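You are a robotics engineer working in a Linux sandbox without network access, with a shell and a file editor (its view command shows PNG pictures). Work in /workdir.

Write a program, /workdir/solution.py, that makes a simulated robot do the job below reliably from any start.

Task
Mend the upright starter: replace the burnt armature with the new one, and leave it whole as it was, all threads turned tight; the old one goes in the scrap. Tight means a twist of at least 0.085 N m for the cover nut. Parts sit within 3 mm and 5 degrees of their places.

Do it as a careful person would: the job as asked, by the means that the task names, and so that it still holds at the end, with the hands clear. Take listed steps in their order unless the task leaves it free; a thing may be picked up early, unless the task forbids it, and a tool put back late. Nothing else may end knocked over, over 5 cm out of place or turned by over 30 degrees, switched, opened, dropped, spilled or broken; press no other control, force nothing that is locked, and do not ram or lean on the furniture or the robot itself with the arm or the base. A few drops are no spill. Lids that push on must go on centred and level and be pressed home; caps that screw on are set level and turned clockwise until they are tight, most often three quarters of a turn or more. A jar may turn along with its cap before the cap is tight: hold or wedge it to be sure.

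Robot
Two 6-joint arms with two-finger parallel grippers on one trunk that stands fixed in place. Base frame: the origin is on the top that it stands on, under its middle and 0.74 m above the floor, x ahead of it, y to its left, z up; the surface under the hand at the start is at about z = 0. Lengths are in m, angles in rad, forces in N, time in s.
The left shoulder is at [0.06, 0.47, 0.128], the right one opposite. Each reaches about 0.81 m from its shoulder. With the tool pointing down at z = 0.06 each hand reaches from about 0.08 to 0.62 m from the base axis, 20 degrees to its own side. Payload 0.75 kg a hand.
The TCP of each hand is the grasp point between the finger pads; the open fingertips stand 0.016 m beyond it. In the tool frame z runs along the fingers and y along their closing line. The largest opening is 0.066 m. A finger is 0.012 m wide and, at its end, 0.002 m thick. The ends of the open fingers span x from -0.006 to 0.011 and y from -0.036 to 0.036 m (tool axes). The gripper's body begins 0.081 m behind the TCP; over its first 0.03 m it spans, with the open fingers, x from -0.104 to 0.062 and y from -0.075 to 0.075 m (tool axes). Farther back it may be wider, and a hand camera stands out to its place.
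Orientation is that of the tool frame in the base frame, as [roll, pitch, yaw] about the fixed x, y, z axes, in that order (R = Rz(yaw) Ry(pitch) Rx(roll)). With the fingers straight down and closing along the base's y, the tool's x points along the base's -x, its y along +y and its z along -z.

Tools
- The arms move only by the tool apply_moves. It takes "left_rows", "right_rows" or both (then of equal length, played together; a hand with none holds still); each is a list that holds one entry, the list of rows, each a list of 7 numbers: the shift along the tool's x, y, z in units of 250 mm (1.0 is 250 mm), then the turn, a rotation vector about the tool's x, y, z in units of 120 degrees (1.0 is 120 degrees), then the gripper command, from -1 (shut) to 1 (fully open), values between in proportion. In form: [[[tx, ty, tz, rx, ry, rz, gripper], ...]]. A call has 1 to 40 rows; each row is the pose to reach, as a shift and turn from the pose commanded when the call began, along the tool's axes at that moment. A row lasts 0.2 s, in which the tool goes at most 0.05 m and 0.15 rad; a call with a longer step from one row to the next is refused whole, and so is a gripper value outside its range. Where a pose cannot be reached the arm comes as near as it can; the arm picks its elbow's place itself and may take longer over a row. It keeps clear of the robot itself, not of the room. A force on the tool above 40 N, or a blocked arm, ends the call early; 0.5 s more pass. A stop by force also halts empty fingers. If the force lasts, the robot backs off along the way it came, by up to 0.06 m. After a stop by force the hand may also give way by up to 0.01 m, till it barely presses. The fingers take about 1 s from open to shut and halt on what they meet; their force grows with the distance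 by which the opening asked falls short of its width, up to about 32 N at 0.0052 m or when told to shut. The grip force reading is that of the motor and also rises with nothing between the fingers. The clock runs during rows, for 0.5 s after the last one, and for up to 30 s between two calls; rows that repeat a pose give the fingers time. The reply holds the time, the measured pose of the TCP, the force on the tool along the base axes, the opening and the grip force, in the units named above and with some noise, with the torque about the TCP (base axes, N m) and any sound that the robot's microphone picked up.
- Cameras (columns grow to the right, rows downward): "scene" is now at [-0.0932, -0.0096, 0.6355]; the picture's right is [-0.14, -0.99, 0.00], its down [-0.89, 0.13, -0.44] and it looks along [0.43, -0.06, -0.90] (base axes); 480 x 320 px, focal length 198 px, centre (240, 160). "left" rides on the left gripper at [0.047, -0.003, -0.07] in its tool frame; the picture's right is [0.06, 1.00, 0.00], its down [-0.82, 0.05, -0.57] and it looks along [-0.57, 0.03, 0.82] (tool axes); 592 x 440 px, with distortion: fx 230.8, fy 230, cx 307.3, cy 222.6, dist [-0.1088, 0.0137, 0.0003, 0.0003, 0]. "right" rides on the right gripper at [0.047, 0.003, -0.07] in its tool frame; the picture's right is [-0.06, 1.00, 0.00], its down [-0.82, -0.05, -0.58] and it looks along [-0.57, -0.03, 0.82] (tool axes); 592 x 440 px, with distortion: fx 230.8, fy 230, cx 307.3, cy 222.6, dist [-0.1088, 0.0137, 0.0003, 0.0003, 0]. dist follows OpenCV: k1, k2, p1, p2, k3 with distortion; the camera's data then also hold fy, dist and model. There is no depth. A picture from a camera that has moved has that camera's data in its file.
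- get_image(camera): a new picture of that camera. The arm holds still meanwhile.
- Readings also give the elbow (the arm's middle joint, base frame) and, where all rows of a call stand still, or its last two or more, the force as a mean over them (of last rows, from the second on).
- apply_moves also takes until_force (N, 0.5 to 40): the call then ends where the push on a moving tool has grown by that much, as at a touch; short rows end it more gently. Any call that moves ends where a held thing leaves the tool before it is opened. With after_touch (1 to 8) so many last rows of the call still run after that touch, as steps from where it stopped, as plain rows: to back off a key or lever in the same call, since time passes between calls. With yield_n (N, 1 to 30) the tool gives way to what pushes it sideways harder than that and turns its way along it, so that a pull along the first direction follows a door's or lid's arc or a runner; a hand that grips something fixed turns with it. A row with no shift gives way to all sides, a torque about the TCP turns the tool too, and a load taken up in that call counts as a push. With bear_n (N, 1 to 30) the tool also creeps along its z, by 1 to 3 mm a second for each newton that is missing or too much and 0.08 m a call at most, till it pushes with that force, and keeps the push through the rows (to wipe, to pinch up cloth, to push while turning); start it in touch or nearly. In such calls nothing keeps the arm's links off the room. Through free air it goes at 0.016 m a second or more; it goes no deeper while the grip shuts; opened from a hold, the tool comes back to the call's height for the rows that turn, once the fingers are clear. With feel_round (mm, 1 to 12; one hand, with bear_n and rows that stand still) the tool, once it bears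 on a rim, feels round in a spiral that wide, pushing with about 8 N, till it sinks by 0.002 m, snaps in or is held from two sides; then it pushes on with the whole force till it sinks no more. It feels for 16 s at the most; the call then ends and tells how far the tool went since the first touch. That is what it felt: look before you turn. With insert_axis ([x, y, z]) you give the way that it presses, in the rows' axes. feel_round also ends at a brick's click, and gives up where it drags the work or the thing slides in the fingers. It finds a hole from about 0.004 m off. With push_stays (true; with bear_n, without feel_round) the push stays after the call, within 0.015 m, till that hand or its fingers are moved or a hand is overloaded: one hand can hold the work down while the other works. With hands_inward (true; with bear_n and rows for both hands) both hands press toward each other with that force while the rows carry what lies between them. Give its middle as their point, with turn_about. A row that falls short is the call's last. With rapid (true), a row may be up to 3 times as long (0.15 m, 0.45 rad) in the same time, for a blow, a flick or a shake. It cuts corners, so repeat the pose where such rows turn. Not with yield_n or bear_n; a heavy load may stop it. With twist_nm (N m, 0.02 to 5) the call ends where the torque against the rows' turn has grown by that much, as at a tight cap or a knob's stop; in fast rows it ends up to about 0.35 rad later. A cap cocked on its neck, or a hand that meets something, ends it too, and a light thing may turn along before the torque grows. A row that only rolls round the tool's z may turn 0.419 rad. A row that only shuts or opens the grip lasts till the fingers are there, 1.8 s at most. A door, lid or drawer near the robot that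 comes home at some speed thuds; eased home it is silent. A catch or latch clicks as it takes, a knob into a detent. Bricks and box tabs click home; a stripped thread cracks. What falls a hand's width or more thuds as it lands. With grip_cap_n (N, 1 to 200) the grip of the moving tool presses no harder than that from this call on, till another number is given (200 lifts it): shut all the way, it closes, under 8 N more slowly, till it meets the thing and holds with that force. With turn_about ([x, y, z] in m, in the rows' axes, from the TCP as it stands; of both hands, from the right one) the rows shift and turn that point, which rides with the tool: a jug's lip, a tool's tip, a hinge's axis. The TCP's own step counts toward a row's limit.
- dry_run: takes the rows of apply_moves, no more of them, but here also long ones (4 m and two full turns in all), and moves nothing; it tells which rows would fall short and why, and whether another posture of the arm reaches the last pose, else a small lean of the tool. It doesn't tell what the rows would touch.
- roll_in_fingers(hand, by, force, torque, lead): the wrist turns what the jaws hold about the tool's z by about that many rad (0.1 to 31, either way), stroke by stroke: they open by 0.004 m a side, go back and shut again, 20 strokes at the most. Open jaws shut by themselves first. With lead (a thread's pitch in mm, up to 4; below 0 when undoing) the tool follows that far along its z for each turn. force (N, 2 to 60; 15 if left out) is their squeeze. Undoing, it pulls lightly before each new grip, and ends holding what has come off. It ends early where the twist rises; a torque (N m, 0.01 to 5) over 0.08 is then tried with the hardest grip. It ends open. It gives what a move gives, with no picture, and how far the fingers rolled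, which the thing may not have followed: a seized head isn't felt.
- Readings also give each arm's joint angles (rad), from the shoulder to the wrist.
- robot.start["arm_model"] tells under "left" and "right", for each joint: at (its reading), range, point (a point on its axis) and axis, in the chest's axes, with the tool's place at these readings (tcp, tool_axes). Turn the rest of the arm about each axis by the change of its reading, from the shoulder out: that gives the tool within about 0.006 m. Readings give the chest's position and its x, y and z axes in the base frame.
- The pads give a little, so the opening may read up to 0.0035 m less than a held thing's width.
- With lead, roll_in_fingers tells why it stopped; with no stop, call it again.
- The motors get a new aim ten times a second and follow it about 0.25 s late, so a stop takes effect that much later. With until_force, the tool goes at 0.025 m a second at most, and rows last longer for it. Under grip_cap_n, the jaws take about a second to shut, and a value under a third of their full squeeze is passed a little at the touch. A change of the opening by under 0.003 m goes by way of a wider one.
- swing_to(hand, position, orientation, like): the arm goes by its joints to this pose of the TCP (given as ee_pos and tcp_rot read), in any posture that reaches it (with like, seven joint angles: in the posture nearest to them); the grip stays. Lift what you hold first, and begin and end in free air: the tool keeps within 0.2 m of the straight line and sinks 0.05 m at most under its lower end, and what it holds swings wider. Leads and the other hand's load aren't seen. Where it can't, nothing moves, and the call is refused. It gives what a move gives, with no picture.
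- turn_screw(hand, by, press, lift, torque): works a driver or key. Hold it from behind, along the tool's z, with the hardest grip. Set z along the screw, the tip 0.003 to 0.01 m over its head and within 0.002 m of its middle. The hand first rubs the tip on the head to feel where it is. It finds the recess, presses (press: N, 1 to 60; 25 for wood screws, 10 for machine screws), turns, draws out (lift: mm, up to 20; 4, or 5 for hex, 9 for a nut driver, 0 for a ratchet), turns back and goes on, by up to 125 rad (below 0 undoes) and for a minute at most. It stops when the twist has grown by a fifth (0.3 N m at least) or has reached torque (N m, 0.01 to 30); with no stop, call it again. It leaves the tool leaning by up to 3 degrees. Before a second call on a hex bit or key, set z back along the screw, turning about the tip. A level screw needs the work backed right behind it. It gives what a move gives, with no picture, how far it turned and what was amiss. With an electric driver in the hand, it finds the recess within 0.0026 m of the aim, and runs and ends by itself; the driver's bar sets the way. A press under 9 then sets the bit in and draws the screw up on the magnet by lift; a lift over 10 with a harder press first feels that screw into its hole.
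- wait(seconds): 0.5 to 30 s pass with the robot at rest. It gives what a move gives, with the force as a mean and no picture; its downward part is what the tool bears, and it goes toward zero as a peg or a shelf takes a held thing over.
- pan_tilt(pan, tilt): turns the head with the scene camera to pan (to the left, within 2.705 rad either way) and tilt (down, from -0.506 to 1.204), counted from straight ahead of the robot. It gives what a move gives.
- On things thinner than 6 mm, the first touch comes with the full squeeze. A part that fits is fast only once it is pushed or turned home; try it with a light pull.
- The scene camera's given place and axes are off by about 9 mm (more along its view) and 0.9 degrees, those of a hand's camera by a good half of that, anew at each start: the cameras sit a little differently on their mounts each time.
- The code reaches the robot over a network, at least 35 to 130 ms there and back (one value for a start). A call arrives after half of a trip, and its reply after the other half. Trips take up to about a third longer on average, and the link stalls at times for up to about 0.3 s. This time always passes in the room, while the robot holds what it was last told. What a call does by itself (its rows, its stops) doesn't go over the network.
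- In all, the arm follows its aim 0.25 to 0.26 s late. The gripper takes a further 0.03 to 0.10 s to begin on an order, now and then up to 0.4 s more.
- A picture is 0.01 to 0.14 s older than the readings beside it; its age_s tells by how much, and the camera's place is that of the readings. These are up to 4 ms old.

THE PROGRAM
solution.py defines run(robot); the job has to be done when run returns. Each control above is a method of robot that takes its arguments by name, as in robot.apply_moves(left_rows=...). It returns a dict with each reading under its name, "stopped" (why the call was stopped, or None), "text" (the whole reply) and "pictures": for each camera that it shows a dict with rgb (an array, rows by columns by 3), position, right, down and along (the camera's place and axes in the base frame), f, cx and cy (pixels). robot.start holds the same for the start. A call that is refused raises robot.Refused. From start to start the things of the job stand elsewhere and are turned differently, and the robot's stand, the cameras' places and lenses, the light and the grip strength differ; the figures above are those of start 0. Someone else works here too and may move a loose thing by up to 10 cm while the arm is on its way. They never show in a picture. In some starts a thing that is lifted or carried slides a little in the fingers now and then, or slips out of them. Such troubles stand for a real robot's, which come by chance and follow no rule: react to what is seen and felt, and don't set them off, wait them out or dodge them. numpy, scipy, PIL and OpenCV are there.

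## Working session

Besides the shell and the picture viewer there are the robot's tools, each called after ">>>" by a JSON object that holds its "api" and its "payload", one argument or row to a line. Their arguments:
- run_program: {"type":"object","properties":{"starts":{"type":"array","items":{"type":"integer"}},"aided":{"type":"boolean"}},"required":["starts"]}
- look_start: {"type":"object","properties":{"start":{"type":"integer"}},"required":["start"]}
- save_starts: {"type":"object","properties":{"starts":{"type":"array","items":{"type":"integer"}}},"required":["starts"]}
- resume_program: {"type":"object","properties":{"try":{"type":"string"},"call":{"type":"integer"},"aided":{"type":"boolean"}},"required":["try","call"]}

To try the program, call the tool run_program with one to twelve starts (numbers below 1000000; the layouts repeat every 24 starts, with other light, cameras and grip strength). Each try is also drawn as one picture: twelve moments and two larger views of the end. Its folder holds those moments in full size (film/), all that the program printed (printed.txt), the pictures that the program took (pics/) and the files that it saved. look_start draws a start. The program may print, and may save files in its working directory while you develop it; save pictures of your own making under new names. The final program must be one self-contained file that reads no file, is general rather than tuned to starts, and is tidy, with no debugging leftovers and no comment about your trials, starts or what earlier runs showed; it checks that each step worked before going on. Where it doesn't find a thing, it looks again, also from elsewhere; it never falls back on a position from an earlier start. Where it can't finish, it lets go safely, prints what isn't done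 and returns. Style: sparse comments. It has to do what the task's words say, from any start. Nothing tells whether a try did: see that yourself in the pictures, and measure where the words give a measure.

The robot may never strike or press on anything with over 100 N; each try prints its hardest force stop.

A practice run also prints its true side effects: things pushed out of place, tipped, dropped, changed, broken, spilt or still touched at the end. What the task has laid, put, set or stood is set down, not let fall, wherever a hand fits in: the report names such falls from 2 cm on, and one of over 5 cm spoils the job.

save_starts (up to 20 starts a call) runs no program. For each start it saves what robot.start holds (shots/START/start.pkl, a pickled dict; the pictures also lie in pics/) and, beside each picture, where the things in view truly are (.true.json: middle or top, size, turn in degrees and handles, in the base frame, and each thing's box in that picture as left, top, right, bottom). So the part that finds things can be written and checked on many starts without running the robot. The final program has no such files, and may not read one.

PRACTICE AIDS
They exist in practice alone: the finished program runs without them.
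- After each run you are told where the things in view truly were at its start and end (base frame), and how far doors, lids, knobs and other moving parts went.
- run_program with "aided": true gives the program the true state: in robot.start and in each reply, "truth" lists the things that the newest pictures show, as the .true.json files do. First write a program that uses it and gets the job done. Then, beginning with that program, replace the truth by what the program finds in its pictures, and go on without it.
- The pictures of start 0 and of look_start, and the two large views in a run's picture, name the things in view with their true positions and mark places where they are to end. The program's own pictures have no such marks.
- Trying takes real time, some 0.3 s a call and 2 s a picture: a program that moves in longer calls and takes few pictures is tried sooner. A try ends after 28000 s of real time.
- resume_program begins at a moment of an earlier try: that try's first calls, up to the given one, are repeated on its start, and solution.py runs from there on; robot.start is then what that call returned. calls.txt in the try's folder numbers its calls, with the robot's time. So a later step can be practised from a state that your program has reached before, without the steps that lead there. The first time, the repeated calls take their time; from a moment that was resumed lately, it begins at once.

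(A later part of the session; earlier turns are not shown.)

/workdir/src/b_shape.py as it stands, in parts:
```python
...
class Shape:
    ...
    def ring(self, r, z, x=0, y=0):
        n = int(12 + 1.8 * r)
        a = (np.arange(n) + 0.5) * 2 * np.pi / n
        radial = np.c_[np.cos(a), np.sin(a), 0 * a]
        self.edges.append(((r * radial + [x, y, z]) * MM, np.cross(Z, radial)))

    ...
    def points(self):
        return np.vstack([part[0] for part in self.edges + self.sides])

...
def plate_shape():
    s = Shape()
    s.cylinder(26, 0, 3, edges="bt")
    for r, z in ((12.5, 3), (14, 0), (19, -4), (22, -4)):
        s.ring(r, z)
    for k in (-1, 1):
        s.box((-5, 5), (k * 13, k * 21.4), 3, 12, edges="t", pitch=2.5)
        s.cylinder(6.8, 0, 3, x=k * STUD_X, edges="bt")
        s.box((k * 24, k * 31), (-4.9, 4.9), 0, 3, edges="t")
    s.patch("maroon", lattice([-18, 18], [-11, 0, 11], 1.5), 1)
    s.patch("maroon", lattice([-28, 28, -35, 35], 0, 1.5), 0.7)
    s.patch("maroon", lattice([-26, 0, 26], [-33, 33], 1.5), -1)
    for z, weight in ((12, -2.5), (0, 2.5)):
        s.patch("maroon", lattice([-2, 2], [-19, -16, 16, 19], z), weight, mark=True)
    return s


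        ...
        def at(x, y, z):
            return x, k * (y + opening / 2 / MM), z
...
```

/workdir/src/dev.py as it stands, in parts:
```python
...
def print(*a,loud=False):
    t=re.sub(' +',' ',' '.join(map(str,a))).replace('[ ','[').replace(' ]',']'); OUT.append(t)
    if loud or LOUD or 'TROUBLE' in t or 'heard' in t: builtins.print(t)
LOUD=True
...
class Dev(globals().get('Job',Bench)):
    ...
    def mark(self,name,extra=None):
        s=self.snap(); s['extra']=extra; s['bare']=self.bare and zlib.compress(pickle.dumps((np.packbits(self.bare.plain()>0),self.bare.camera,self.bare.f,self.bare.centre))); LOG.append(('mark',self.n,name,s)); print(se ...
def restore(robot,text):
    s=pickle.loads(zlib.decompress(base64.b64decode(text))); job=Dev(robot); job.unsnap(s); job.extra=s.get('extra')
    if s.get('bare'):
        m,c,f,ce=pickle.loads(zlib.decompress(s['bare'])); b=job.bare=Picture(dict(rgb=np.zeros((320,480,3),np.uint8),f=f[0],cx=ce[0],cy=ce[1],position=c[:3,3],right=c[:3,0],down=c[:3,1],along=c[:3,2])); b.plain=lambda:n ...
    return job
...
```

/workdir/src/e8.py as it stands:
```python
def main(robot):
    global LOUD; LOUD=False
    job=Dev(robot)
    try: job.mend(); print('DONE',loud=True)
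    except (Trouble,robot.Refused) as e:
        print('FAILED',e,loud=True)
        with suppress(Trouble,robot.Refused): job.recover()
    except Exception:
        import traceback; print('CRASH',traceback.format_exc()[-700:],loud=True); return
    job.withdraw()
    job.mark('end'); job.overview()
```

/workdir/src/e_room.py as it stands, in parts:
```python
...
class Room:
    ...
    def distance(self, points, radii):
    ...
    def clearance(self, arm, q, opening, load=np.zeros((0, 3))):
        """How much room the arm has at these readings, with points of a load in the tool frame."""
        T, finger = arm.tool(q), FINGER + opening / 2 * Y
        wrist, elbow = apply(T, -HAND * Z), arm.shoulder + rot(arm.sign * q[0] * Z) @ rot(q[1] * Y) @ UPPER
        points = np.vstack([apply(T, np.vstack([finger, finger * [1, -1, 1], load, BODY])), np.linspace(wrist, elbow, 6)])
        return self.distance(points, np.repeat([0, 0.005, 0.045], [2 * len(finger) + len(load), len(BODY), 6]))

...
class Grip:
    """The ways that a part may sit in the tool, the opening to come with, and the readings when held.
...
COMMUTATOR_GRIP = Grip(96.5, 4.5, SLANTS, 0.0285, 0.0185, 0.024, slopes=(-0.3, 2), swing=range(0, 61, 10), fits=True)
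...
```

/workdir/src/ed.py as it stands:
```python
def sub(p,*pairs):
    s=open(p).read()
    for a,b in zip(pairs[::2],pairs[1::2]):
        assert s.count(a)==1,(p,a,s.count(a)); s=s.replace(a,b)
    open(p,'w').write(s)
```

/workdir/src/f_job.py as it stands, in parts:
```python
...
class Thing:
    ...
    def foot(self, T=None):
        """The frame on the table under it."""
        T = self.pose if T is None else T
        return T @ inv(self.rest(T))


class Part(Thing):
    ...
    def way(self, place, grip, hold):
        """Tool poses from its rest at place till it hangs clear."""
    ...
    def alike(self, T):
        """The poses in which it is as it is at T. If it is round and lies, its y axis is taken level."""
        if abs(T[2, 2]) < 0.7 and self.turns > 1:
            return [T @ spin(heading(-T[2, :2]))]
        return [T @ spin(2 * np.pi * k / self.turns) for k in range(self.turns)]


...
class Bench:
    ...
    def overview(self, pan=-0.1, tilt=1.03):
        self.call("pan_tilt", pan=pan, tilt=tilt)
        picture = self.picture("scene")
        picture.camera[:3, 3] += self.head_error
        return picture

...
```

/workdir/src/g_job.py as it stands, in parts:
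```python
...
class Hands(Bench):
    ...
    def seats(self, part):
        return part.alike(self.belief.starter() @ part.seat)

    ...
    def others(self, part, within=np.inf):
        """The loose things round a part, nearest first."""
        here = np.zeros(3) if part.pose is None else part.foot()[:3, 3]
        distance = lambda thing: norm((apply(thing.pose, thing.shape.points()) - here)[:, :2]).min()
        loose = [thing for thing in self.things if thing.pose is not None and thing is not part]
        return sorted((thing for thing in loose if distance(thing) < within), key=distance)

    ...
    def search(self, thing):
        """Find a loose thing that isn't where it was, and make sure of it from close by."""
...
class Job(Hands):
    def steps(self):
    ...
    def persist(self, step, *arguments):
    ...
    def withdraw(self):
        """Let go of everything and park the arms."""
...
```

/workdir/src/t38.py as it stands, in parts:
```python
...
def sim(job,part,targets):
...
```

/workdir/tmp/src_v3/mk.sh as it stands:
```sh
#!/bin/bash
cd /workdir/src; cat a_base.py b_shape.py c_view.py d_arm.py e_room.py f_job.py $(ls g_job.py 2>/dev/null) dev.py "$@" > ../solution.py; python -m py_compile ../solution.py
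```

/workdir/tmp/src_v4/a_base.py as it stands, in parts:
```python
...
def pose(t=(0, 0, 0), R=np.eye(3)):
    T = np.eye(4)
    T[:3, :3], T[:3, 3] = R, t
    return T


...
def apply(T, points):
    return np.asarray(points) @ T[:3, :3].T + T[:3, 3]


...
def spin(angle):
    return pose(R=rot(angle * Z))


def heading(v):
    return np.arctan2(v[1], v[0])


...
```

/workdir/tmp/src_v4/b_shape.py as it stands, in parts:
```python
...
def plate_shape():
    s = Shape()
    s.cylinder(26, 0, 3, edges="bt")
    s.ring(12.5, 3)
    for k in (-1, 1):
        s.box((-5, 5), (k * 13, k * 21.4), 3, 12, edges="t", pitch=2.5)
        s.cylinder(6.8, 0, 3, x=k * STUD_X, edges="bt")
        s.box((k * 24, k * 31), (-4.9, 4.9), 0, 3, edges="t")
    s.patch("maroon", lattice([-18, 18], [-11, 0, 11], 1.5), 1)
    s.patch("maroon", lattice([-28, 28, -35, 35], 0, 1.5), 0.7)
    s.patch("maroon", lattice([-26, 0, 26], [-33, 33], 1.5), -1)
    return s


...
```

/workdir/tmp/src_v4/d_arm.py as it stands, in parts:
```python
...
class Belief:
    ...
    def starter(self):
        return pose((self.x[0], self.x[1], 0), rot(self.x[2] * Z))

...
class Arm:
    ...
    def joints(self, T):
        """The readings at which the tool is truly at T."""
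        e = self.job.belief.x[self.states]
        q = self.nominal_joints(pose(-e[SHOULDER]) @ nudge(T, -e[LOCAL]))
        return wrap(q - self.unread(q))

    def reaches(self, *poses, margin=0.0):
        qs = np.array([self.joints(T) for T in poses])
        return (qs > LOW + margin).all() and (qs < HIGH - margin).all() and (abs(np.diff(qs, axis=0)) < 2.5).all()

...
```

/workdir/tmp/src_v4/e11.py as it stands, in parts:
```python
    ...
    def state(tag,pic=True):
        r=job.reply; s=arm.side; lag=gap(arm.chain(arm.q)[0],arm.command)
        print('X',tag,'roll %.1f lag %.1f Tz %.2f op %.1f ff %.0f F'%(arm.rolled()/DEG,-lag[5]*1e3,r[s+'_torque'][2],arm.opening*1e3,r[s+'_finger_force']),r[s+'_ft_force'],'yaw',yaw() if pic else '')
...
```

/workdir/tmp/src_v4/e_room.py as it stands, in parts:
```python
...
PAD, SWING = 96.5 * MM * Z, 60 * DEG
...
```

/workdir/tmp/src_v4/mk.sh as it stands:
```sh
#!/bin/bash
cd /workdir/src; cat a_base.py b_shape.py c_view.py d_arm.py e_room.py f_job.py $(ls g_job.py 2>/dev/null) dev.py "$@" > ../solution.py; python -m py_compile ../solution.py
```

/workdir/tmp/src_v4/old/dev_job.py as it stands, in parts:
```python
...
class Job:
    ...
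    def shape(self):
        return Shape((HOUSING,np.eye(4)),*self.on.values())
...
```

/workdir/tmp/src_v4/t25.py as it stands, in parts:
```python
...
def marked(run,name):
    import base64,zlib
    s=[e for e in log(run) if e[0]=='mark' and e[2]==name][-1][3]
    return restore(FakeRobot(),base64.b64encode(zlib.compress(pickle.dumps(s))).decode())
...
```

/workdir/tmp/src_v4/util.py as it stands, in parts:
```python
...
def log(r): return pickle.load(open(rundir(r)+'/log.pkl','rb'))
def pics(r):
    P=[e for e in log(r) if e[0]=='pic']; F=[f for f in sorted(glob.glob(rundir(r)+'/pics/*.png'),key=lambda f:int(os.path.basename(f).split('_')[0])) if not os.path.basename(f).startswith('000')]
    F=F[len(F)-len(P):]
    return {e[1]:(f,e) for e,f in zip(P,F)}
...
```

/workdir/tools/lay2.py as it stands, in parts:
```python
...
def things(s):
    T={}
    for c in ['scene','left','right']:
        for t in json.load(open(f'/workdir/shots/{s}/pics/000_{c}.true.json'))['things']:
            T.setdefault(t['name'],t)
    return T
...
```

```bash
cd /workdir/src; python - <<'EOF'
from ed import sub
sub('b_shape.py','''    for r, z in ((12.5, 3), (14, 0), (19, -4), (22, -4)):
        s.ring(r, z)
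''','''    s.ring(12.5, 3)
    s.ring(19, -4)
''')
EOF
./mk.sh e8.py; cat > t45.py <<'EOF'
from t38 import *
def one(a):
    run,seed,k=a
    job=marked(run,'install %d'%k); part=job.things[k]; rng=np.random.default_rng(seed); p0=part.foot()[:3,3]; p1=job.belief.starter()[:3,3]
    for t in job.others(part): t.margin=0.003
    room=job.room(part); room.things=[(a,b,c,0) for a,b,c,d in room.things]; room.floor=-1
    while 1:
        p=p0+(p1-p0)*rng.uniform(0,1.2)+np.r_[rng.normal(0,.05,2),0]
        part.pose=pose(p*[1,1,0])@spin(rng.uniform(0,7))@part.rests[1]; P=apply(part.pose,part.shape.points())
        if p[0]>0 and room.distance(P,0*P[:,0])>0: break
    t0=time.time(); gapmm=room.distance(P,0*P[:,0])*1e3
    ok,out=sim(job,part,job.seats(part))
    return run[4:],k,seed,ok,out,p.round(3),round(gapmm,1),round(time.time()-t0)
if __name__=='__main__':
    runs=['023_start%d'%k for k in range(98,108)]+['022_start%d'%k for k in (37,44,45,47)]
    R=Pool(2).map(one,[(r,s+100*i,k) for i,r in enumerate(runs) for s in range(2) for k in (1,2)],1)
    for k in (1,2):
        Q=[x for x in R if x[1]==k]; print(k,sum(x[3] for x in Q),'/',len(Q),np.bincount([len(x[4]) for x in Q if x[3]]),np.percentile([x[-1] for x in Q],[50,90,100]))
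    for x in R:
        if not x[3] or len(x[4])>2: print(x)
EOF
OMP_NUM_THREADS=1 timeout 560 python t45.py
```

```text
1 25 / 28 [ 0 16  8  1] [ 1.  7. 12.]
2 28 / 28 [ 0 25  3] [ 1.   5.3 11. ]
('start98', 1, 1, False, [(4, 1)], array([ 0.22, -0.03,  0.  ]), np.float64(0.7), 7)
('start104', 1, 601, False, [], array([ 0.29,  0.2 , -0.  ]), np.float64(5.6), 4)
('start105', 1, 701, False, [], array([ 0.11, -0.03,  0.  ]), np.float64(1.9), 4)
('start47', 1, 1301, True, [(2, 2), (1, 13), (1, 12)], array([0.1 , 0.13, 0.  ]), np.float64(13.5), 12)
```

```bash
cd /workdir/src; cat st.py; cut -c1-100 state.py; cat e7.py | head -12; grep -n "INJECT\|MARK" ../runs/022_start46/out.txt | head; awk '$1>=178 && $1<=204' ../runs/022_start46/out.txt | cut -c1-150; sed -n 186,200p ../runs/022_start46/calls.txt | cut -c1-100;  awk '$1>=345 && $1<=364' ../runs/022_start35/out.txt | cut -c1-150; sed -n 352,364p ../runs/022_start35/calls.txt | cut -c1-100
```

```text
from util import *
import base64,zlib
r,name=sys.argv[1:3]; s=[e for e in log(r) if e[0]=='mark' and e[2]==name][-1][3]
open('/workdir/src/state.py','w').write('STATE="%s"\n'%base64.b64encode(zlib.compress(pickle.dumps(s))).decode()); print('call',s['n'])
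STATE="eJzNvHk4lW37941MUaYiRYhIZYpEsY5lFiLznClzZSaUMkSUzITKHNJgprAOMhQhJKWBECGKJEnS27X2dV3P9j7P/bu3+
def main(robot):
    job=Dev(robot); job.survey(); job.mark('surveyed')
    tr={t['name']:t for t in robot.start['truth']}
    print('starter',job.belief.x[:3]*[1e3,1e3,1/DEG],tr['starter can']['centre'],tr['starter can']['yaw'],'head',job.head_error*1e3)
    for t,n in((job.new,'new armature'),(job.block,'armature block'),(job.tray,'scrap tray')): print(n,(t.pose@inv(t.rest))[:2,3]*1e3-np.array(tr[n]['centre'][:2])*1e3)
    part=job.new; room=job.room(part)
    plans=[(A,g) for g in COMMUTATOR_GRIPS[:6] for A in job.arms[::-1] if room.admits(A,[raised(part.pose,z)@inv(g.hold) for z in(0,.05)],g.wide,.3)]
    print([(A.side,COMMUTATOR_GRIPS.index(g)) for A,g in plans]); A,g=plans[0]
    job.travel(A,raised(part.pose,.05)@inv(g.hold)); pic=A.look(); job.spot(pic,part); dots(pic,[(NEW,inv(pic.camera)@part.pose)],'a%d.jpg'%job.n)
    print((part.pose@inv(part.rest))[:3,3],job.tr('new'))
    A.grip=g.wide; A.glide(raised(part.pose,.02)@inv(g.hold)); pic=A.look(); job.spot(pic,part,.002,1*DEG)
    T=part.pose@inv(g.hold); A.glide(T,step=.004); A.settle(T,within=.8*MM); job.mark('at new',COMMUTATOR_GRIPS.index(g)); A.fingers(0); job.say(A,'gripped',T)
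1:0 MARK survey 0 t 0.0
14:32 MARK set_aside 3 t 97.4
38:109 MARK set_aside 4 t 248.7
58:179 MARK set_aside 2 t 395.8
64:190 INJECT (2, 'out') 0.69 [151.59 211.25 91.36]
109:252 MARK set_aside 1 t 577.8
122:272 MARK scrap 0 t 620.8
139:292 MARK install 5 t 673.3
178:337 MARK install 1 t 754.4
209:376 MARK install 2 t 824.8
179 spot cover nut 0.73 m 0 [-0.17 -0.75 -0.19] [-0.03 0.04 0.] 0.95 1.00
179 MARK set_aside 2 t 395.8
183 learn 0.62 m 1 [-0.21 0.22 0.02] [0.02 -0.01 -0.1]
186 round end cover l z 136.8 err [-0.3 0.1 -0.2] [0.1 0.1 -0.1] F [1.4, -3.9, 0.8] Tz 0.01 op 0.0657
187 pinched l z 136.8 F [1.9, -5.8, 0.8] Tz -0.02 op 0.0512
188 lifted l z 163.1 err [-0.3 0.1 -1.9] [0.1 0.2 -0.] F [1.0, -1.9, -0.7] Tz -0.02 op 0.0512
189 held end cover 0.64 m 0 [0.44 0.03 -0.39] [-0.25 0.11 -0.06]
190 INJECT (2, 'out') 0.69 [151.59 211.25 91.36]
192 TROUBLE injected
197 search end cover 0.57 m 7 [1.07 -26.11 -4.59] [-0.28 0.97 -149.5]
199 spot end cover 0.33 m 9 [1.04 -0.55 4.97] [0.24 0.13 8.23] 0.61 1.00
199 spot end cover 0.28 m 6 [-0.35 2.75 11.35] [-0.94 0.44 4.78] 0.44 1.00
201 search end cover 0.54 m 0 [1.09 -25.07 5.21] [-0.69 0.13 -10.65]
203 spot end cover 0.27 m 2 [0.3 1.68 -1.97] [0.25 0.03 -1.62] 0.61 1.00
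203 spot end cover 0.26 m 5 [6.54 -4.37 -6.75] [-8.13 -12.71 2.47] 0.64 0.96
186 418.9 s apply_moves
187 420.3 s apply_moves
188 423.6 s apply_moves
189 423.7 s get_image
190 428.1 s apply_moves
191 429.5 s apply_moves
192 431.3 s apply_moves
193 432.1 s swing_to
194 433.1 s apply_moves
195 436.0 s apply_moves
196 440.6 s apply_moves
197 440.7 s get_image
198 445.0 s apply_moves
199 445.1 s get_image
200 451.7 s apply_moves
345 round brush plate l z 25.5 err [-0.2 0.5 0.4] [-0. 0. -0.] F [-0.2, -1.7, 0.9] Tz 0.04 op 0.0559
346 pinched l z 24.4 F [1.0, -6.0, 0.0] Tz 0.02 op 0.0414
347 lifted l z 38.4 err [0.2 -0.4 -0.6] [0. 0.1 0.2] F [2.3, -13.2, 0.4] Tz 0.04 op 0.0414
348 held brush plate 0.57 m 1 [0.11 -0.06 -0.97] [0.54 -0. -0.89]
349 INJECT (1, 'in') 0.59 [251.88 -2.81 155.52]
350 TEXT heard: thud
351 TROUBLE injected
357 search brush plate 0.66 m 0 [-74.23 -24.18 2.3] [-0.05 -0.28 -23.16]
360 spot brush plate 0.45 m 10 [-0.34 -0.94 6.39] [-0.19 -0.03 -0.23] 0.81 1.00
360 spot brush plate 0.46 m 2 [-0.37 -1.01 6.24] [-1.2 -0.08 -0.1] 0.81 1.00
363 spot brush plate 0.40 m 0 [-0.08 0.76 -0.45] [-0.06 0.05 -0.15] 0.79 1.00
363 spot brush plate 0.36 m 2 [0.18 0.15 -2.96] [-10.89 -1.67 -0.53] 0.85 0.98
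352 700.3 s swing_to
353 701.2 s apply_moves
354 704.0 s apply_moves
355 709.4 s apply_moves
356 714.9 s apply_moves
357 715.0 s get_image
358 721.2 s apply_moves
359 728.8 s apply_moves
360 728.9 s get_image
361 734.4 s apply_moves
362 737.6 s apply_moves
363 737.7 s get_image
364 745.1 s apply_moves
```

```bash
cd /workdir/src; cat > st2.py <<'EOF'
# st2.py run:pic:thing:x:y:step ... -> state.py with states keyed by the robot's time
from util import *
import base64,zlib
S={}
for a in sys.argv[1:]:
    r,n,k,x,y,step=a.split(':'); L=log(r); s=dict(pics(r)[int(n)][1][5]); s['bare']=[e for e in L if e[0]=='mark'][-1][3]['bare']
    t=[e for e in L if e[0]=='call' and e[1]<int(n)][-1][4]['t']; s['extra']=(int(k),float(x),float(y),int(step))
    S[t]=base64.b64encode(zlib.compress(pickle.dumps(s))).decode()
open('/workdir/src/state.py','w').write('STATES=%r\n'%S); print(list(S))
EOF
cat > e12.py <<'EOF'
def main(robot):
    global LOUD; LOUD=False
    class R:
        def __getattr__(s,k): return getattr(robot,k)
    r=R(); r.start=robot.start if 'left_joint angles' in robot.start else robot.wait(seconds=0.5)
    job=restore(r,STATES[min(STATES,key=lambda t:abs(t-r.start['t']))]); k,x,y,step=job.extra; part=job.things[k]
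    try:
        if k>=0:
            part.pose=pose((x,y,0))@part.rests[0]; job.search(part)
        for s in job.steps()[step:step+STEPS]: job.persist(*s[1:])
        print('DONE',loud=True)
    except (Trouble,robot.Refused) as e: print('FAILED',e,loud=True)
    except Exception:
        import traceback; print('CRASH',traceback.format_exc()[-700:],loud=True); return
    job.withdraw(); job.mark('end'); job.overview()
STEPS=5
EOF
python st2.py 022_start46:197:2:0.15:0.21:3 022_start35:357:1:0.25:0:6; sed -i 's/STEPS=5/STEPS=5/' e12.py; ./mk.sh state.py e12.py
```

```text
[440.6, 714.9]
```

>>> {"api": "resume_program", "payload": {
  "try": "022_start46",
  "call": 197
}}

```text
start 46: the program ran to its end; ended at 843 s after 189 calls; force stops 0; side effects: none; picture: runs/024_start46/film.png
truly, at the start (base frame, m): starter housing middle [0.194, 0.12, 0.079], turned -158.0 degrees; starter can middle [0.194, 0.12, 0.086], turned -158.0 degrees; new armature middle [0.344, -0.028, 0.018], turned -167.0 degrees; brush plate middle [0.194, 0.12, 0.118], turned -158.0 degrees; starter end cover middle [0.194, 0.12, 0.134], turned -158.0 degrees; cover nut middle [0.227, 0.133, 0.152], turned -158.0 degrees; cover nut middle [0.162, 0.107, 0.152], turned -158.0 degrees; scrap top [0.279, -0.325, 0.004], turned -94.0 degrees; armature block middle [0.237, -0.077, 0.02], turned -62.0 degrees; starter leaflet middle [0.534, 0.024, 0.133], turned -88.0 degrees; scrap tray middle [0.279, -0.325, 0.018], turned -94.0 degrees; pressure plate middle [0.363, 0.435, 0.032], turned -80.0 degrees; steel plate middle [0.223, 0.435, 0.021], turned -94.0 degrees
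truly, at the end (base frame, m): starter housing middle [0.194, 0.12, 0.079], turned -158.0 degrees; starter can middle [0.194, 0.12, 0.086], turned -158.0 degrees; brush plate middle [0.194, 0.12, 0.118], turned -158.0 degrees; starter end cover middle [0.194, 0.12, 0.134], turned 22.0 degrees; cover nut middle [0.357, 0.116, 0.007], turned 118.0 degrees; cover nut middle [0.052, 0.101, 0.007], turned 29.0 degrees; burnt armature middle [0.282, -0.324, 0.022], turned 8.0 degrees; scrap top [0.279, -0.324, 0.004], turned -94.0 degrees; pressure plate middle [0.363, 0.435, 0.032], turned -80.0 degrees; steel plate middle [0.223, 0.435, 0.021], turned -94.0 degrees; ribbed plate rest middle [0.293, 0.505, 0.01], turned -90.0 degrees; steel plate middle [0.363, 0.575, 0.021], turned -78.0 degrees; scrap tray middle [0.279, -0.324, 0.018], turned -94.0 degrees; steel plate middle [0.223, 0.575, 0.021], turned -83.0 degrees
DONE
```

```bash
cd /workdir/src; grep -v "learn\|lower" ../runs/024_start46/out.txt | cut -c1-150 | grep -i "cover\|TROUBLE\|heard\|MARK" | head -50
```

```text
199 search end cover 0.72 m 10 [-9.51 12.32 33.21] [175.81 35.73 0.07]
201 spot end cover 0.57 m 1 [0.9 -0.6 -0.2] [0.29 -0.01 0.14] 0.66 -1.00
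201 spot end cover 0.58 m 0 [0.89 -0.58 -0.13] [0.45 0. 0.19] 0.66 -1.00
201 spot end cover 0.30 m 1 [-0.11 0.4 0.37] [0.26 0.11 -0.11] 0.64 1.00
201 spot end cover 0.58 m 0 [-0.01 0.01 0.] [-0.03 -0.01 -0.01] 0.66 -1.00
201 MARK set_aside 1 t 447.6
222 MARK scrap 0 t 493.4
244 MARK install 5 t 553.5
297 MARK install 1 t 647.9
331 MARK install 2 t 714.4
333 spot end cover 0.65 m 1 [-0.23 0.53 0.24] [-0.28 -0.15 -0.03] 0.70 -1.00
333 spot end cover 0.65 m 0 [-0.26 0.61 0.2] [-0.79 -0.39 -0.05] 0.70 -1.00
333 spot end cover 0.40 m 1 [-0.13 -0.05 -0.3] [0.16 0.27 -0.15] 0.74 1.00
333 spot end cover 0.65 m 0 [-0.02 0.02 -0.05] [-0.2 -0.09 0.02] 0.70 -1.00
335 spot end cover 0.69 m 2 [0.41 -0.62 2.31] [0.31 0.12 0.16] 0.73 -1.00
338 round end cover l z 32.7 err [-0.1 -0.3 -0.] [-0. 0.1 -0.] F [0.2, 0.8, -2.4] Tz -0.03 op 0.0657
341 held end cover 0.62 m 0 [-0.29 -0.09 -0.09] [-0.02 -0.05 -0.11]
344 held end cover 0.66 m 0 [-0.75 0.09 0.96] [0.05 -0.28 0.06]
350 spot end cover 0.76 m 8 [13.53 -5.56 0.26] [0. -0.04 -11.28] -0.27 1.00
350 spot end cover 0.76 m 8 [13.55 -5.56 0.26] [0.01 -0.05 -11.27] -0.27 1.00
350 spot end cover 0.30 m 0 [-1.72 -0.44 -0.43] [-0.08 0.15 0.54] 0.30 1.00
350 spot end cover 0.20 m 8 [-4.6 -4.48 -0.09] [0.35 -0.78 9.17] 0.38 -1.00
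352 search end cover 0.70 m 0 [13.69 -4.77 -1.07] [-0.05 0.25 -11.43]
354 spot end cover 0.52 m 0 [0.1 -0.13 1.09] [-0.02 0.05 0.07] 0.86 1.00
354 spot end cover 0.52 m 0 [0.01 -0.2 1.11] [-0.19 0.26 0.02] 0.86 1.00
354 spot end cover 0.53 m 0 [-0.05 -0.01 0.03] [-0.03 0.09 -0.03] 0.86 1.00
354 spot end cover 0.31 m 1 [0.03 -0. -0.13] [-0.34 0.1 -0.15] 0.73 -1.00
356 spot end cover 0.60 m 0 [0.25 0.13 -0.01] [0.09 -0.2 0.17] 0.86 1.00
356 spot end cover 0.60 m 0 [0.31 0.16 -0.04] [0.15 -0.31 0.17] 0.86 1.00
356 spot end cover 0.61 m 0 [-0.01 0.02 0.01] [0.03 0. 0.] 0.86 1.00
356 spot end cover 0.27 m 1 [-0.03 0.07 -0.08] [-0.2 -0.26 0.05] 0.75 -1.00
358 round end cover l z 20.0 err [-0. -0. -0.] [-0. 0.1 0.] F [-0.3, -2.4, -2.6] Tz 0.0 op 0.066
361 held end cover 0.56 m 0 [0.15 -0.06 -0.44] [0.13 -0.03 -0.04]
364 held end cover 0.67 m 0 [-0.1 0.06 0.01] [-0.13 -0.17 0.02]
366 held end cover 0.66 m 0 [0.06 -0.02 -0.05] [0.06 0. 0.02]
377 held end cover 0.66 m 0 [-0.04 -0.12 -0.18] [0.53 0.01 -0.06]
381 seated end cover 0.69 m 0 [-0.1 -0.01 -0.08] [-0.11 0.1 -0.05]
384 MARK end t 842.0
```

>>> {"api": "resume_program", "payload": {
  "try": "022_start35",
  "call": 357
}}

```text
start 35: the program ran to its end; ended at 1451 s after 396 calls; force stops 0; side effects: none; picture: runs/025_start35/film.png
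truly, at the start (base frame, m): starter housing middle [0.319, 0.059, 0.079], turned -91.0 degrees; starter can middle [0.319, 0.059, 0.086], turned -91.0 degrees; new armature middle [0.149, -0.003, 0.018], turned -76.0 degrees; brush plate middle [0.319, 0.059, 0.118], turned -91.0 degrees; starter end cover middle [0.319, 0.059, 0.134], turned -91.0 degrees; cover nut middle [0.32, 0.094, 0.152], turned -91.0 degrees; cover nut middle [0.319, 0.024, 0.152], turned -91.0 degrees; scrap top [0.143, -0.264, 0.004], turned -83.0 degrees; armature block middle [0.304, -0.189, 0.02], turned -104.0 degrees; starter leaflet middle [0.556, 0.088, 0.133], turned -89.0 degrees; scrap tray middle [0.143, -0.264, 0.018], turned -83.0 degrees; steel plate middle [0.273, 0.385, 0.021], turned -94.0 degrees; pressure plate middle [0.413, 0.385, 0.032], turned -80.0 degrees
truly, at the end (base frame, m): starter housing middle [0.319, 0.059, 0.079], turned -91.0 degrees; starter can middle [0.319, 0.059, 0.086], turned -90.0 degrees; brush plate middle [0.32, 0.059, 0.118], turned -90.0 degrees; starter end cover middle [0.32, 0.059, 0.134], turned -91.0 degrees; cover nut middle [0.32, 0.094, 0.152], turned 106.0 degrees; cover nut middle [0.319, 0.024, 0.152], turned 67.0 degrees; burnt armature middle [0.141, -0.257, 0.022], turned -162.0 degrees; scrap top [0.143, -0.264, 0.004], turned -83.0 degrees; steel plate middle [0.273, 0.385, 0.021], turned -94.0 degrees; pressure plate middle [0.413, 0.385, 0.032], turned -80.0 degrees; steel plate middle [0.273, 0.525, 0.021], turned -83.0 degrees; ribbed plate rest middle [0.343, 0.455, 0.01], turned -90.0 degrees; steel plate middle [0.413, 0.525, 0.021], turned -78.0 degrees; armature block middle [0.304, -0.189, 0.02], turned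 -104.0 degrees; clutch basket middle [0.278, 0.71, 0.048], turned -90.0 degrees; scrap tray middle [0.143, -0.264, 0.018], turned -83.0 degrees
DONE
```

```bash
cd /workdir/src; grep -v "learn\|lower" ../runs/025_start35/out.txt | cut -c1-150 | grep -i "plate\|TROUBLE\|heard\|MARK" | awk '$1!=p || /round|TROU/ {print} {p=$1}' | head -40; python util.py 024_start46 3 1 - 341 344 350; grep -h "spot end cover" ../runs/02[0-3]*/out.txt | awk '{if ($5>0.5 && $NF>0.9) print $(NF-1)}' | sort -n | head -12 | tr '\n' ' '
```

```text
360 search brush plate 0.74 m 10 [-53.74 -0.91 11.48] [-176.2 36.57 -0.18]
363 spot brush plate 0.71 m 0 [1.34 -0. 0.26] [-0.07 -0.07 -0.04] 0.91 -1.00
365 spot brush plate 0.72 m 0 [-0.03 0.27 -0.31] [-0. -0.07 0.26] 0.92 -1.00
367 spot brush plate 0.60 m 0 [-0.09 -0.26 0.33] [-0.04 -0.01 -0.33] 0.87 -1.00
372 round brush plate r z 22.7 err [0.5 0.3 0.5] [0.1 -0.2 0.1] F [2.7, 5.1, -1.3] Tz 0.01 op 0.0657
375 held brush plate 0.64 m 0 [-0.28 -0.08 0.69] [0.25 -0.3 0.02]
377 held brush plate 0.63 m 0 [0.01 0.01 0.01] [-0.18 0.03 0.04]
386 spot brush plate 0.62 m 0 [0.08 -0.18 -0.3] [0.03 -0.1 0.04] 0.86 -1.00
388 spot brush plate 0.68 m 0 [0. -0.02 0.11] [-0.08 -0.07 0.15] 0.34 -1.00
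393 round brush plate r z 22.4 err [0. -0.1 0.1] [0.2 -0.1 0.2] F [-1.2, -2.4, -0.5] Tz -0.05 op 0.0638
396 held brush plate 0.54 m 0 [0.94 0.07 -0.08] [-0.34 0.77 0.38]
399 held brush plate 0.52 m 0 [-0.2 0.12 -0.24] [-0.1 -0.54 -0.24]
405 spot brush plate 0.53 m 2 [-8.41 -4.28 -1.37] [-0.06 -0.12 0.22] 0.87 1.00
408 spot brush plate 0.60 m 0 [-0.24 0.46 0.89] [-0.01 -0.14 0.08] 0.92 1.00
414 round brush plate l z 24.2 err [0.4 0.5 -0.9] [0.1 -0.1 -0.] F [0.5, -5.2, -1.0] Tz -0.07 op 0.056
417 held brush plate 0.57 m 0 [0.89 -0.06 -0.61] [-0.05 0.34 -0.11]
420 held brush plate 0.51 m 0 [-0.02 -0.03 0.11] [0.04 -0.21 0.13]
422 held brush plate 0.50 m 0 [0.01 -0. -0.16] [0.11 0.32 -0.]
443 held brush plate 0.61 m 0 [0.03 0.06 0.04] [-0.12 -0.19 -0.11]
447 seated brush plate 0.64 m 1 [0.03 -0.63 -0.57] [-0.67 -0.23 0.19]
478 MARK run_down 3 t 963.7
568 MARK run_down 4 t 1139.4
669 MARK tighten 0 t 1332.6
751 MARK end t 1449.7
0.08 0.23 0.25 0.25 0.38 0.39 0.42 0.44 0.46 0.49 0.72 0.72 
```

View /workdir/tmp/a.png

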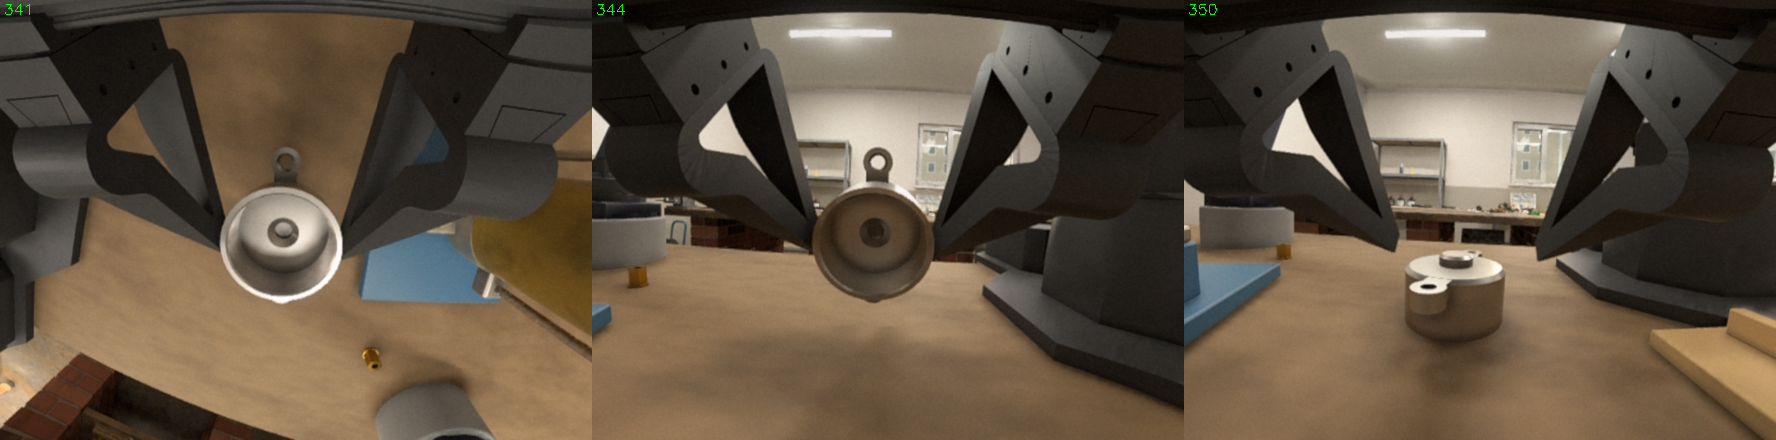

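```bash
cd /workdir/src; cat moved.py; cat t39.py; python util.py 023_start97 3 1 - 331 | head; grep -n "search new\|search armature\|search scrap\|search burnt" ../runs/02[0-3]*/out.txt | awk -F'[/: ]' '{print $3}' | uniq -c | tr '\n' ' '
```

```text
from util import *
for r in sys.argv[1:]:
  for d in sorted(glob.glob(f'/workdir/runs/{r}*')):
    L=pickle.load(open(d+'/log.pkl','rb')); last={}; mark=''; print(d[-12:])
    for e in L:
        if e[0]=='mark': mark=e[2]
        if e[0]=='pic':
            for t in e[4] or []:
                if t['name'] in('new armature','scrap tray','armature block','starter leaflet','starter housing') and 'centre' in t:
                    c=np.array(t['centre']); k=t['name']
                    if k in last and np.linalg.norm(c-last[k][0])>.0025 and not(k=='new armature' and max(c[2],last[k][0][2])>.025): print('  ',k,last[k][1],'->',e[1],mark,last[k][0],c,last[k][2],t['yaw'])
                    last[k]=(c,e[1],t['yaw'])
from t38 import *
job=marked('023_start97','install 5'); part=job.new; part.pose=at('023_start97',331)[0].new.pose
print(part.foot()[:3,3],apply(part.pose,[PAD,0*Z,.06*Z]),np.degrees(heading(part.pose[:3,2])))
room=job.room(part); here=part.alike(part.pose)[0]
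for grip in part.grips:
    for i,hold in enumerate(grip.holds):
        for arm in job.arms:
            W=part.way(here,grip,hold)
            if arm.reaches(*W,margin=.01): print(GR.index(grip),i,arm.side,[round(room.clearance(arm,arm.joints(T),grip.wide)*1e3) for T in W])
      1 020_start16       1 020_start17      91 021_start0       1 021_start18      99 021_start2      74 021_start5       1 022_start28       1 022_start30       1 022_start32       1 022_start37       3 022_start41      91 022_start42       1 022_start43       9 022_start45       2 022_start47       1 023_start101       1 023_start97 
```

View /workdir/tmp/a.png

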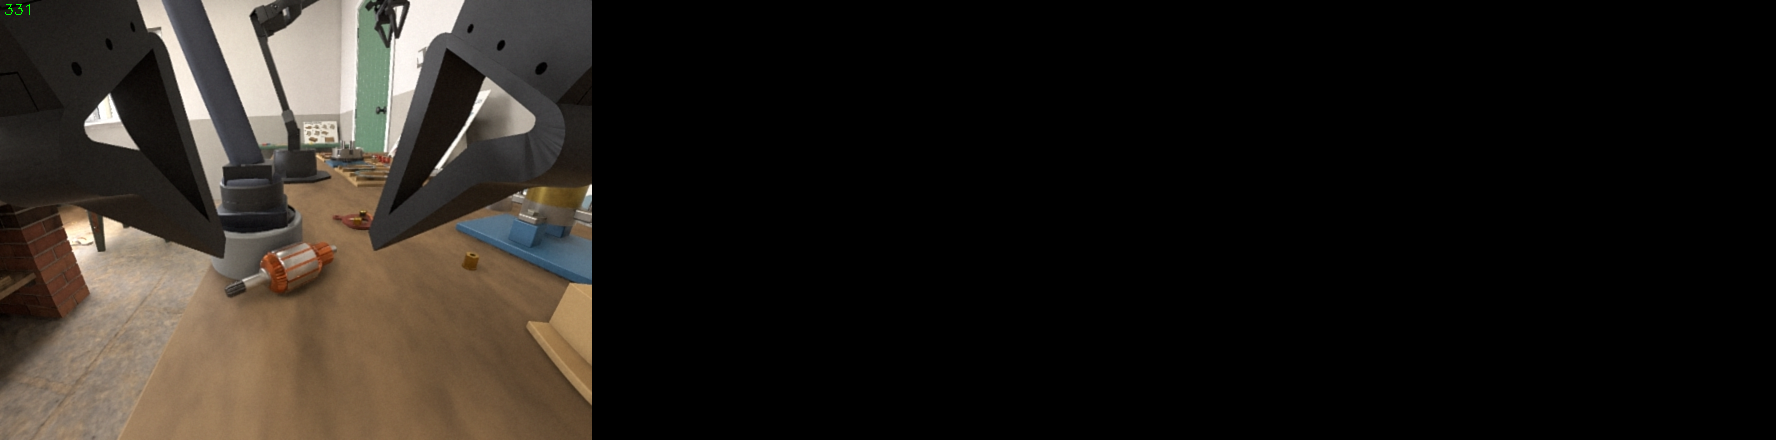

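```bash
cd /workdir/src; cat > t46.py <<'EOF'
from t38 import *
job=marked('023_start97','install 5'); part=job.new; part.pose=at('023_start97',331)[0].new.pose
print(part.foot()[:3,3],apply(part.pose,[PAD,0*Z,.06*Z]),np.degrees(heading(part.pose[:3,2])))
room=job.room(part); here=part.alike(part.pose)[0]
G=Grip(18,4.5,[(f,-t) for t in (150,158,142,166,134,126,172) for f in (0,1)],0.018,0.006,0.012,slopes=(-.5,.5),swing=range(0,61,10)); G.swings=lambda p:True
for k,grip in enumerate([COMMUTATOR_GRIP,G]):
    for i,hold in enumerate(grip.holds):
        for arm in job.arms:
            W=part.way(here,grip,hold)
            if arm.reaches(*W,margin=.01): print(k,i,arm.side,'tilt',round(np.degrees(np.arccos(-W[0][2,2]))),[round(room.clearance(arm,arm.joints(T),grip.wide)*1e3) for T in W])
EOF
python t46.py
```

```text
[ 0.03 -0.05  0.  ] [[ 0.07 -0.03  0.02]
 [-0.01 -0.09  0.02]
 [ 0.04 -0.05  0.02]] 35.878010173218414
0 0 left tilt 0 [-19, -20, -23, -29, -31, -30, -28, -25]
0 0 right tilt 0 [-19, -20, -23, -29, -31, -30, -28, -25]
0 1 left tilt 8 [-32, -33, -32, -27, -32, -29, -26, -25]
0 1 right tilt 8 [-32, -33, -32, -27, -32, -29, -26, -25]
0 2 left tilt 8 [-11, -10, -10, -15, -23, -30, -29, -26]
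0 2 right tilt 8 [-11, -10, -10, -15, -23, -30, -29, -26]
0 3 left tilt 0 [-26, -27, -30, -33, -28, -29, -29, -28]
0 3 right tilt 0 [-26, -27, -30, -33, -28, -29, -29, -28]
0 4 left tilt 8 [-30, -29, -29, -34, -27, -30, -29, -27]
0 4 right tilt 8 [-30, -29, -29, -34, -27, -30, -29, -27]
0 5 left tilt 8 [-13, -13, -16, -21, -29, -28, -28, -27]
0 5 right tilt 8 [-13, -13, -16, -21, -29, -28, -28, -27]
0 6 left tilt 16 [-34, -34, -33, -29, -32, -28, -28, -28]
0 6 right tilt 16 [-34, -34, -33, -29, -32, -28, -26, -26]
0 7 left tilt 16 [-9, -8, -8, -7, -9, -19, -29, -26]
0 7 right tilt 16 [-9, -8, -8, -7, -9, -19, -29, -26]
0 8 right tilt 24 [-32, -32, -33, -30, -31, -27, -26, -26]
0 9 right tilt 16 [-28, -29, -30, -32, -28, -31, -29, -27]
0 10 left tilt 16 [-10, -10, -9, -7, -15, -25, -28, -27]
0 10 right tilt 16 [-10, -10, -9, -7, -15, -25, -28, -27]
0 11 right tilt 24 [-29, -30, -32, -31, -30, -30, -21, -22]
1 0 left tilt 0 [-33, -32, -31, -32, -32, -31, -30, -28]
1 0 right tilt 0 [-33, -32, -31, -32, -32, -31, -30, -28]
1 1 left tilt 0 [-30, -33, -33, -30, -28, -27, -26, -26]
1 1 right tilt 0 [-30, -33, -33, -30, -28, -27, -26, -26]
1 2 left tilt 8 [-34, -33, -31, -30, -32, -31, -30, -27]
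1 2 right tilt 8 [-20, -24, -30, -30, -31, -31, -30, -27]
1 3 left tilt 8 [-39, -35, -32, -32, -29, -27, -27, -28]
1 3 right tilt 8 [-13, -17, -23, -32, -29, -27, -27, -28]
1 4 left tilt 8 [-31, -32, -32, -34, -32, -30, -20, -17]
1 4 right tilt 8 [-31, -32, -32, -34, -32, -30, -20, -17]
1 5 left tilt 8 [-31, -33, -33, -30, -29, -27, -26, -23]
1 5 right tilt 8 [-31, -33, -33, -30, -29, -27, -26, -23]
1 6 left tilt 16 [-60, -57, -51, -42, -31, -30, -29, -26]
1 6 right tilt 16 [-5, -9, -16, -26, -30, -30, -29, -26]
1 7 right tilt 16 [-1, -3, -9, -19, -30, -29, -29, -28]
1 8 left tilt 16 [-30, -30, -31, -34, -31, -22, -7, -4]
1 8 right tilt 16 [-30, -30, -31, -34, -31, -22, -7, -4]
1 9 left tilt 16 [-33, -32, -31, -28, -29, -27, -13, -10]
1 9 right tilt 16 [-33, -32, -31, -28, -29, -27, -13, -10]
1 10 left tilt 24 [-29, -33, -32, -33, -23, -9, 5, 8]
1 10 right tilt 24 [-29, -33, -32, -33, -23, -9, 5, 8]
1 11 left tilt 24 [-33, -31, -32, -29, -28, -15, 0, 3]
1 11 right tilt 24 [-33, -31, -32, -29, -28, -15, 0, 3]
1 12 right tilt 22 [-1, -1, -6, -15, -27, -27, -26, -27]
1 13 right tilt 22 [2, 2, 1, -9, -21, -30, -30, -28]
```

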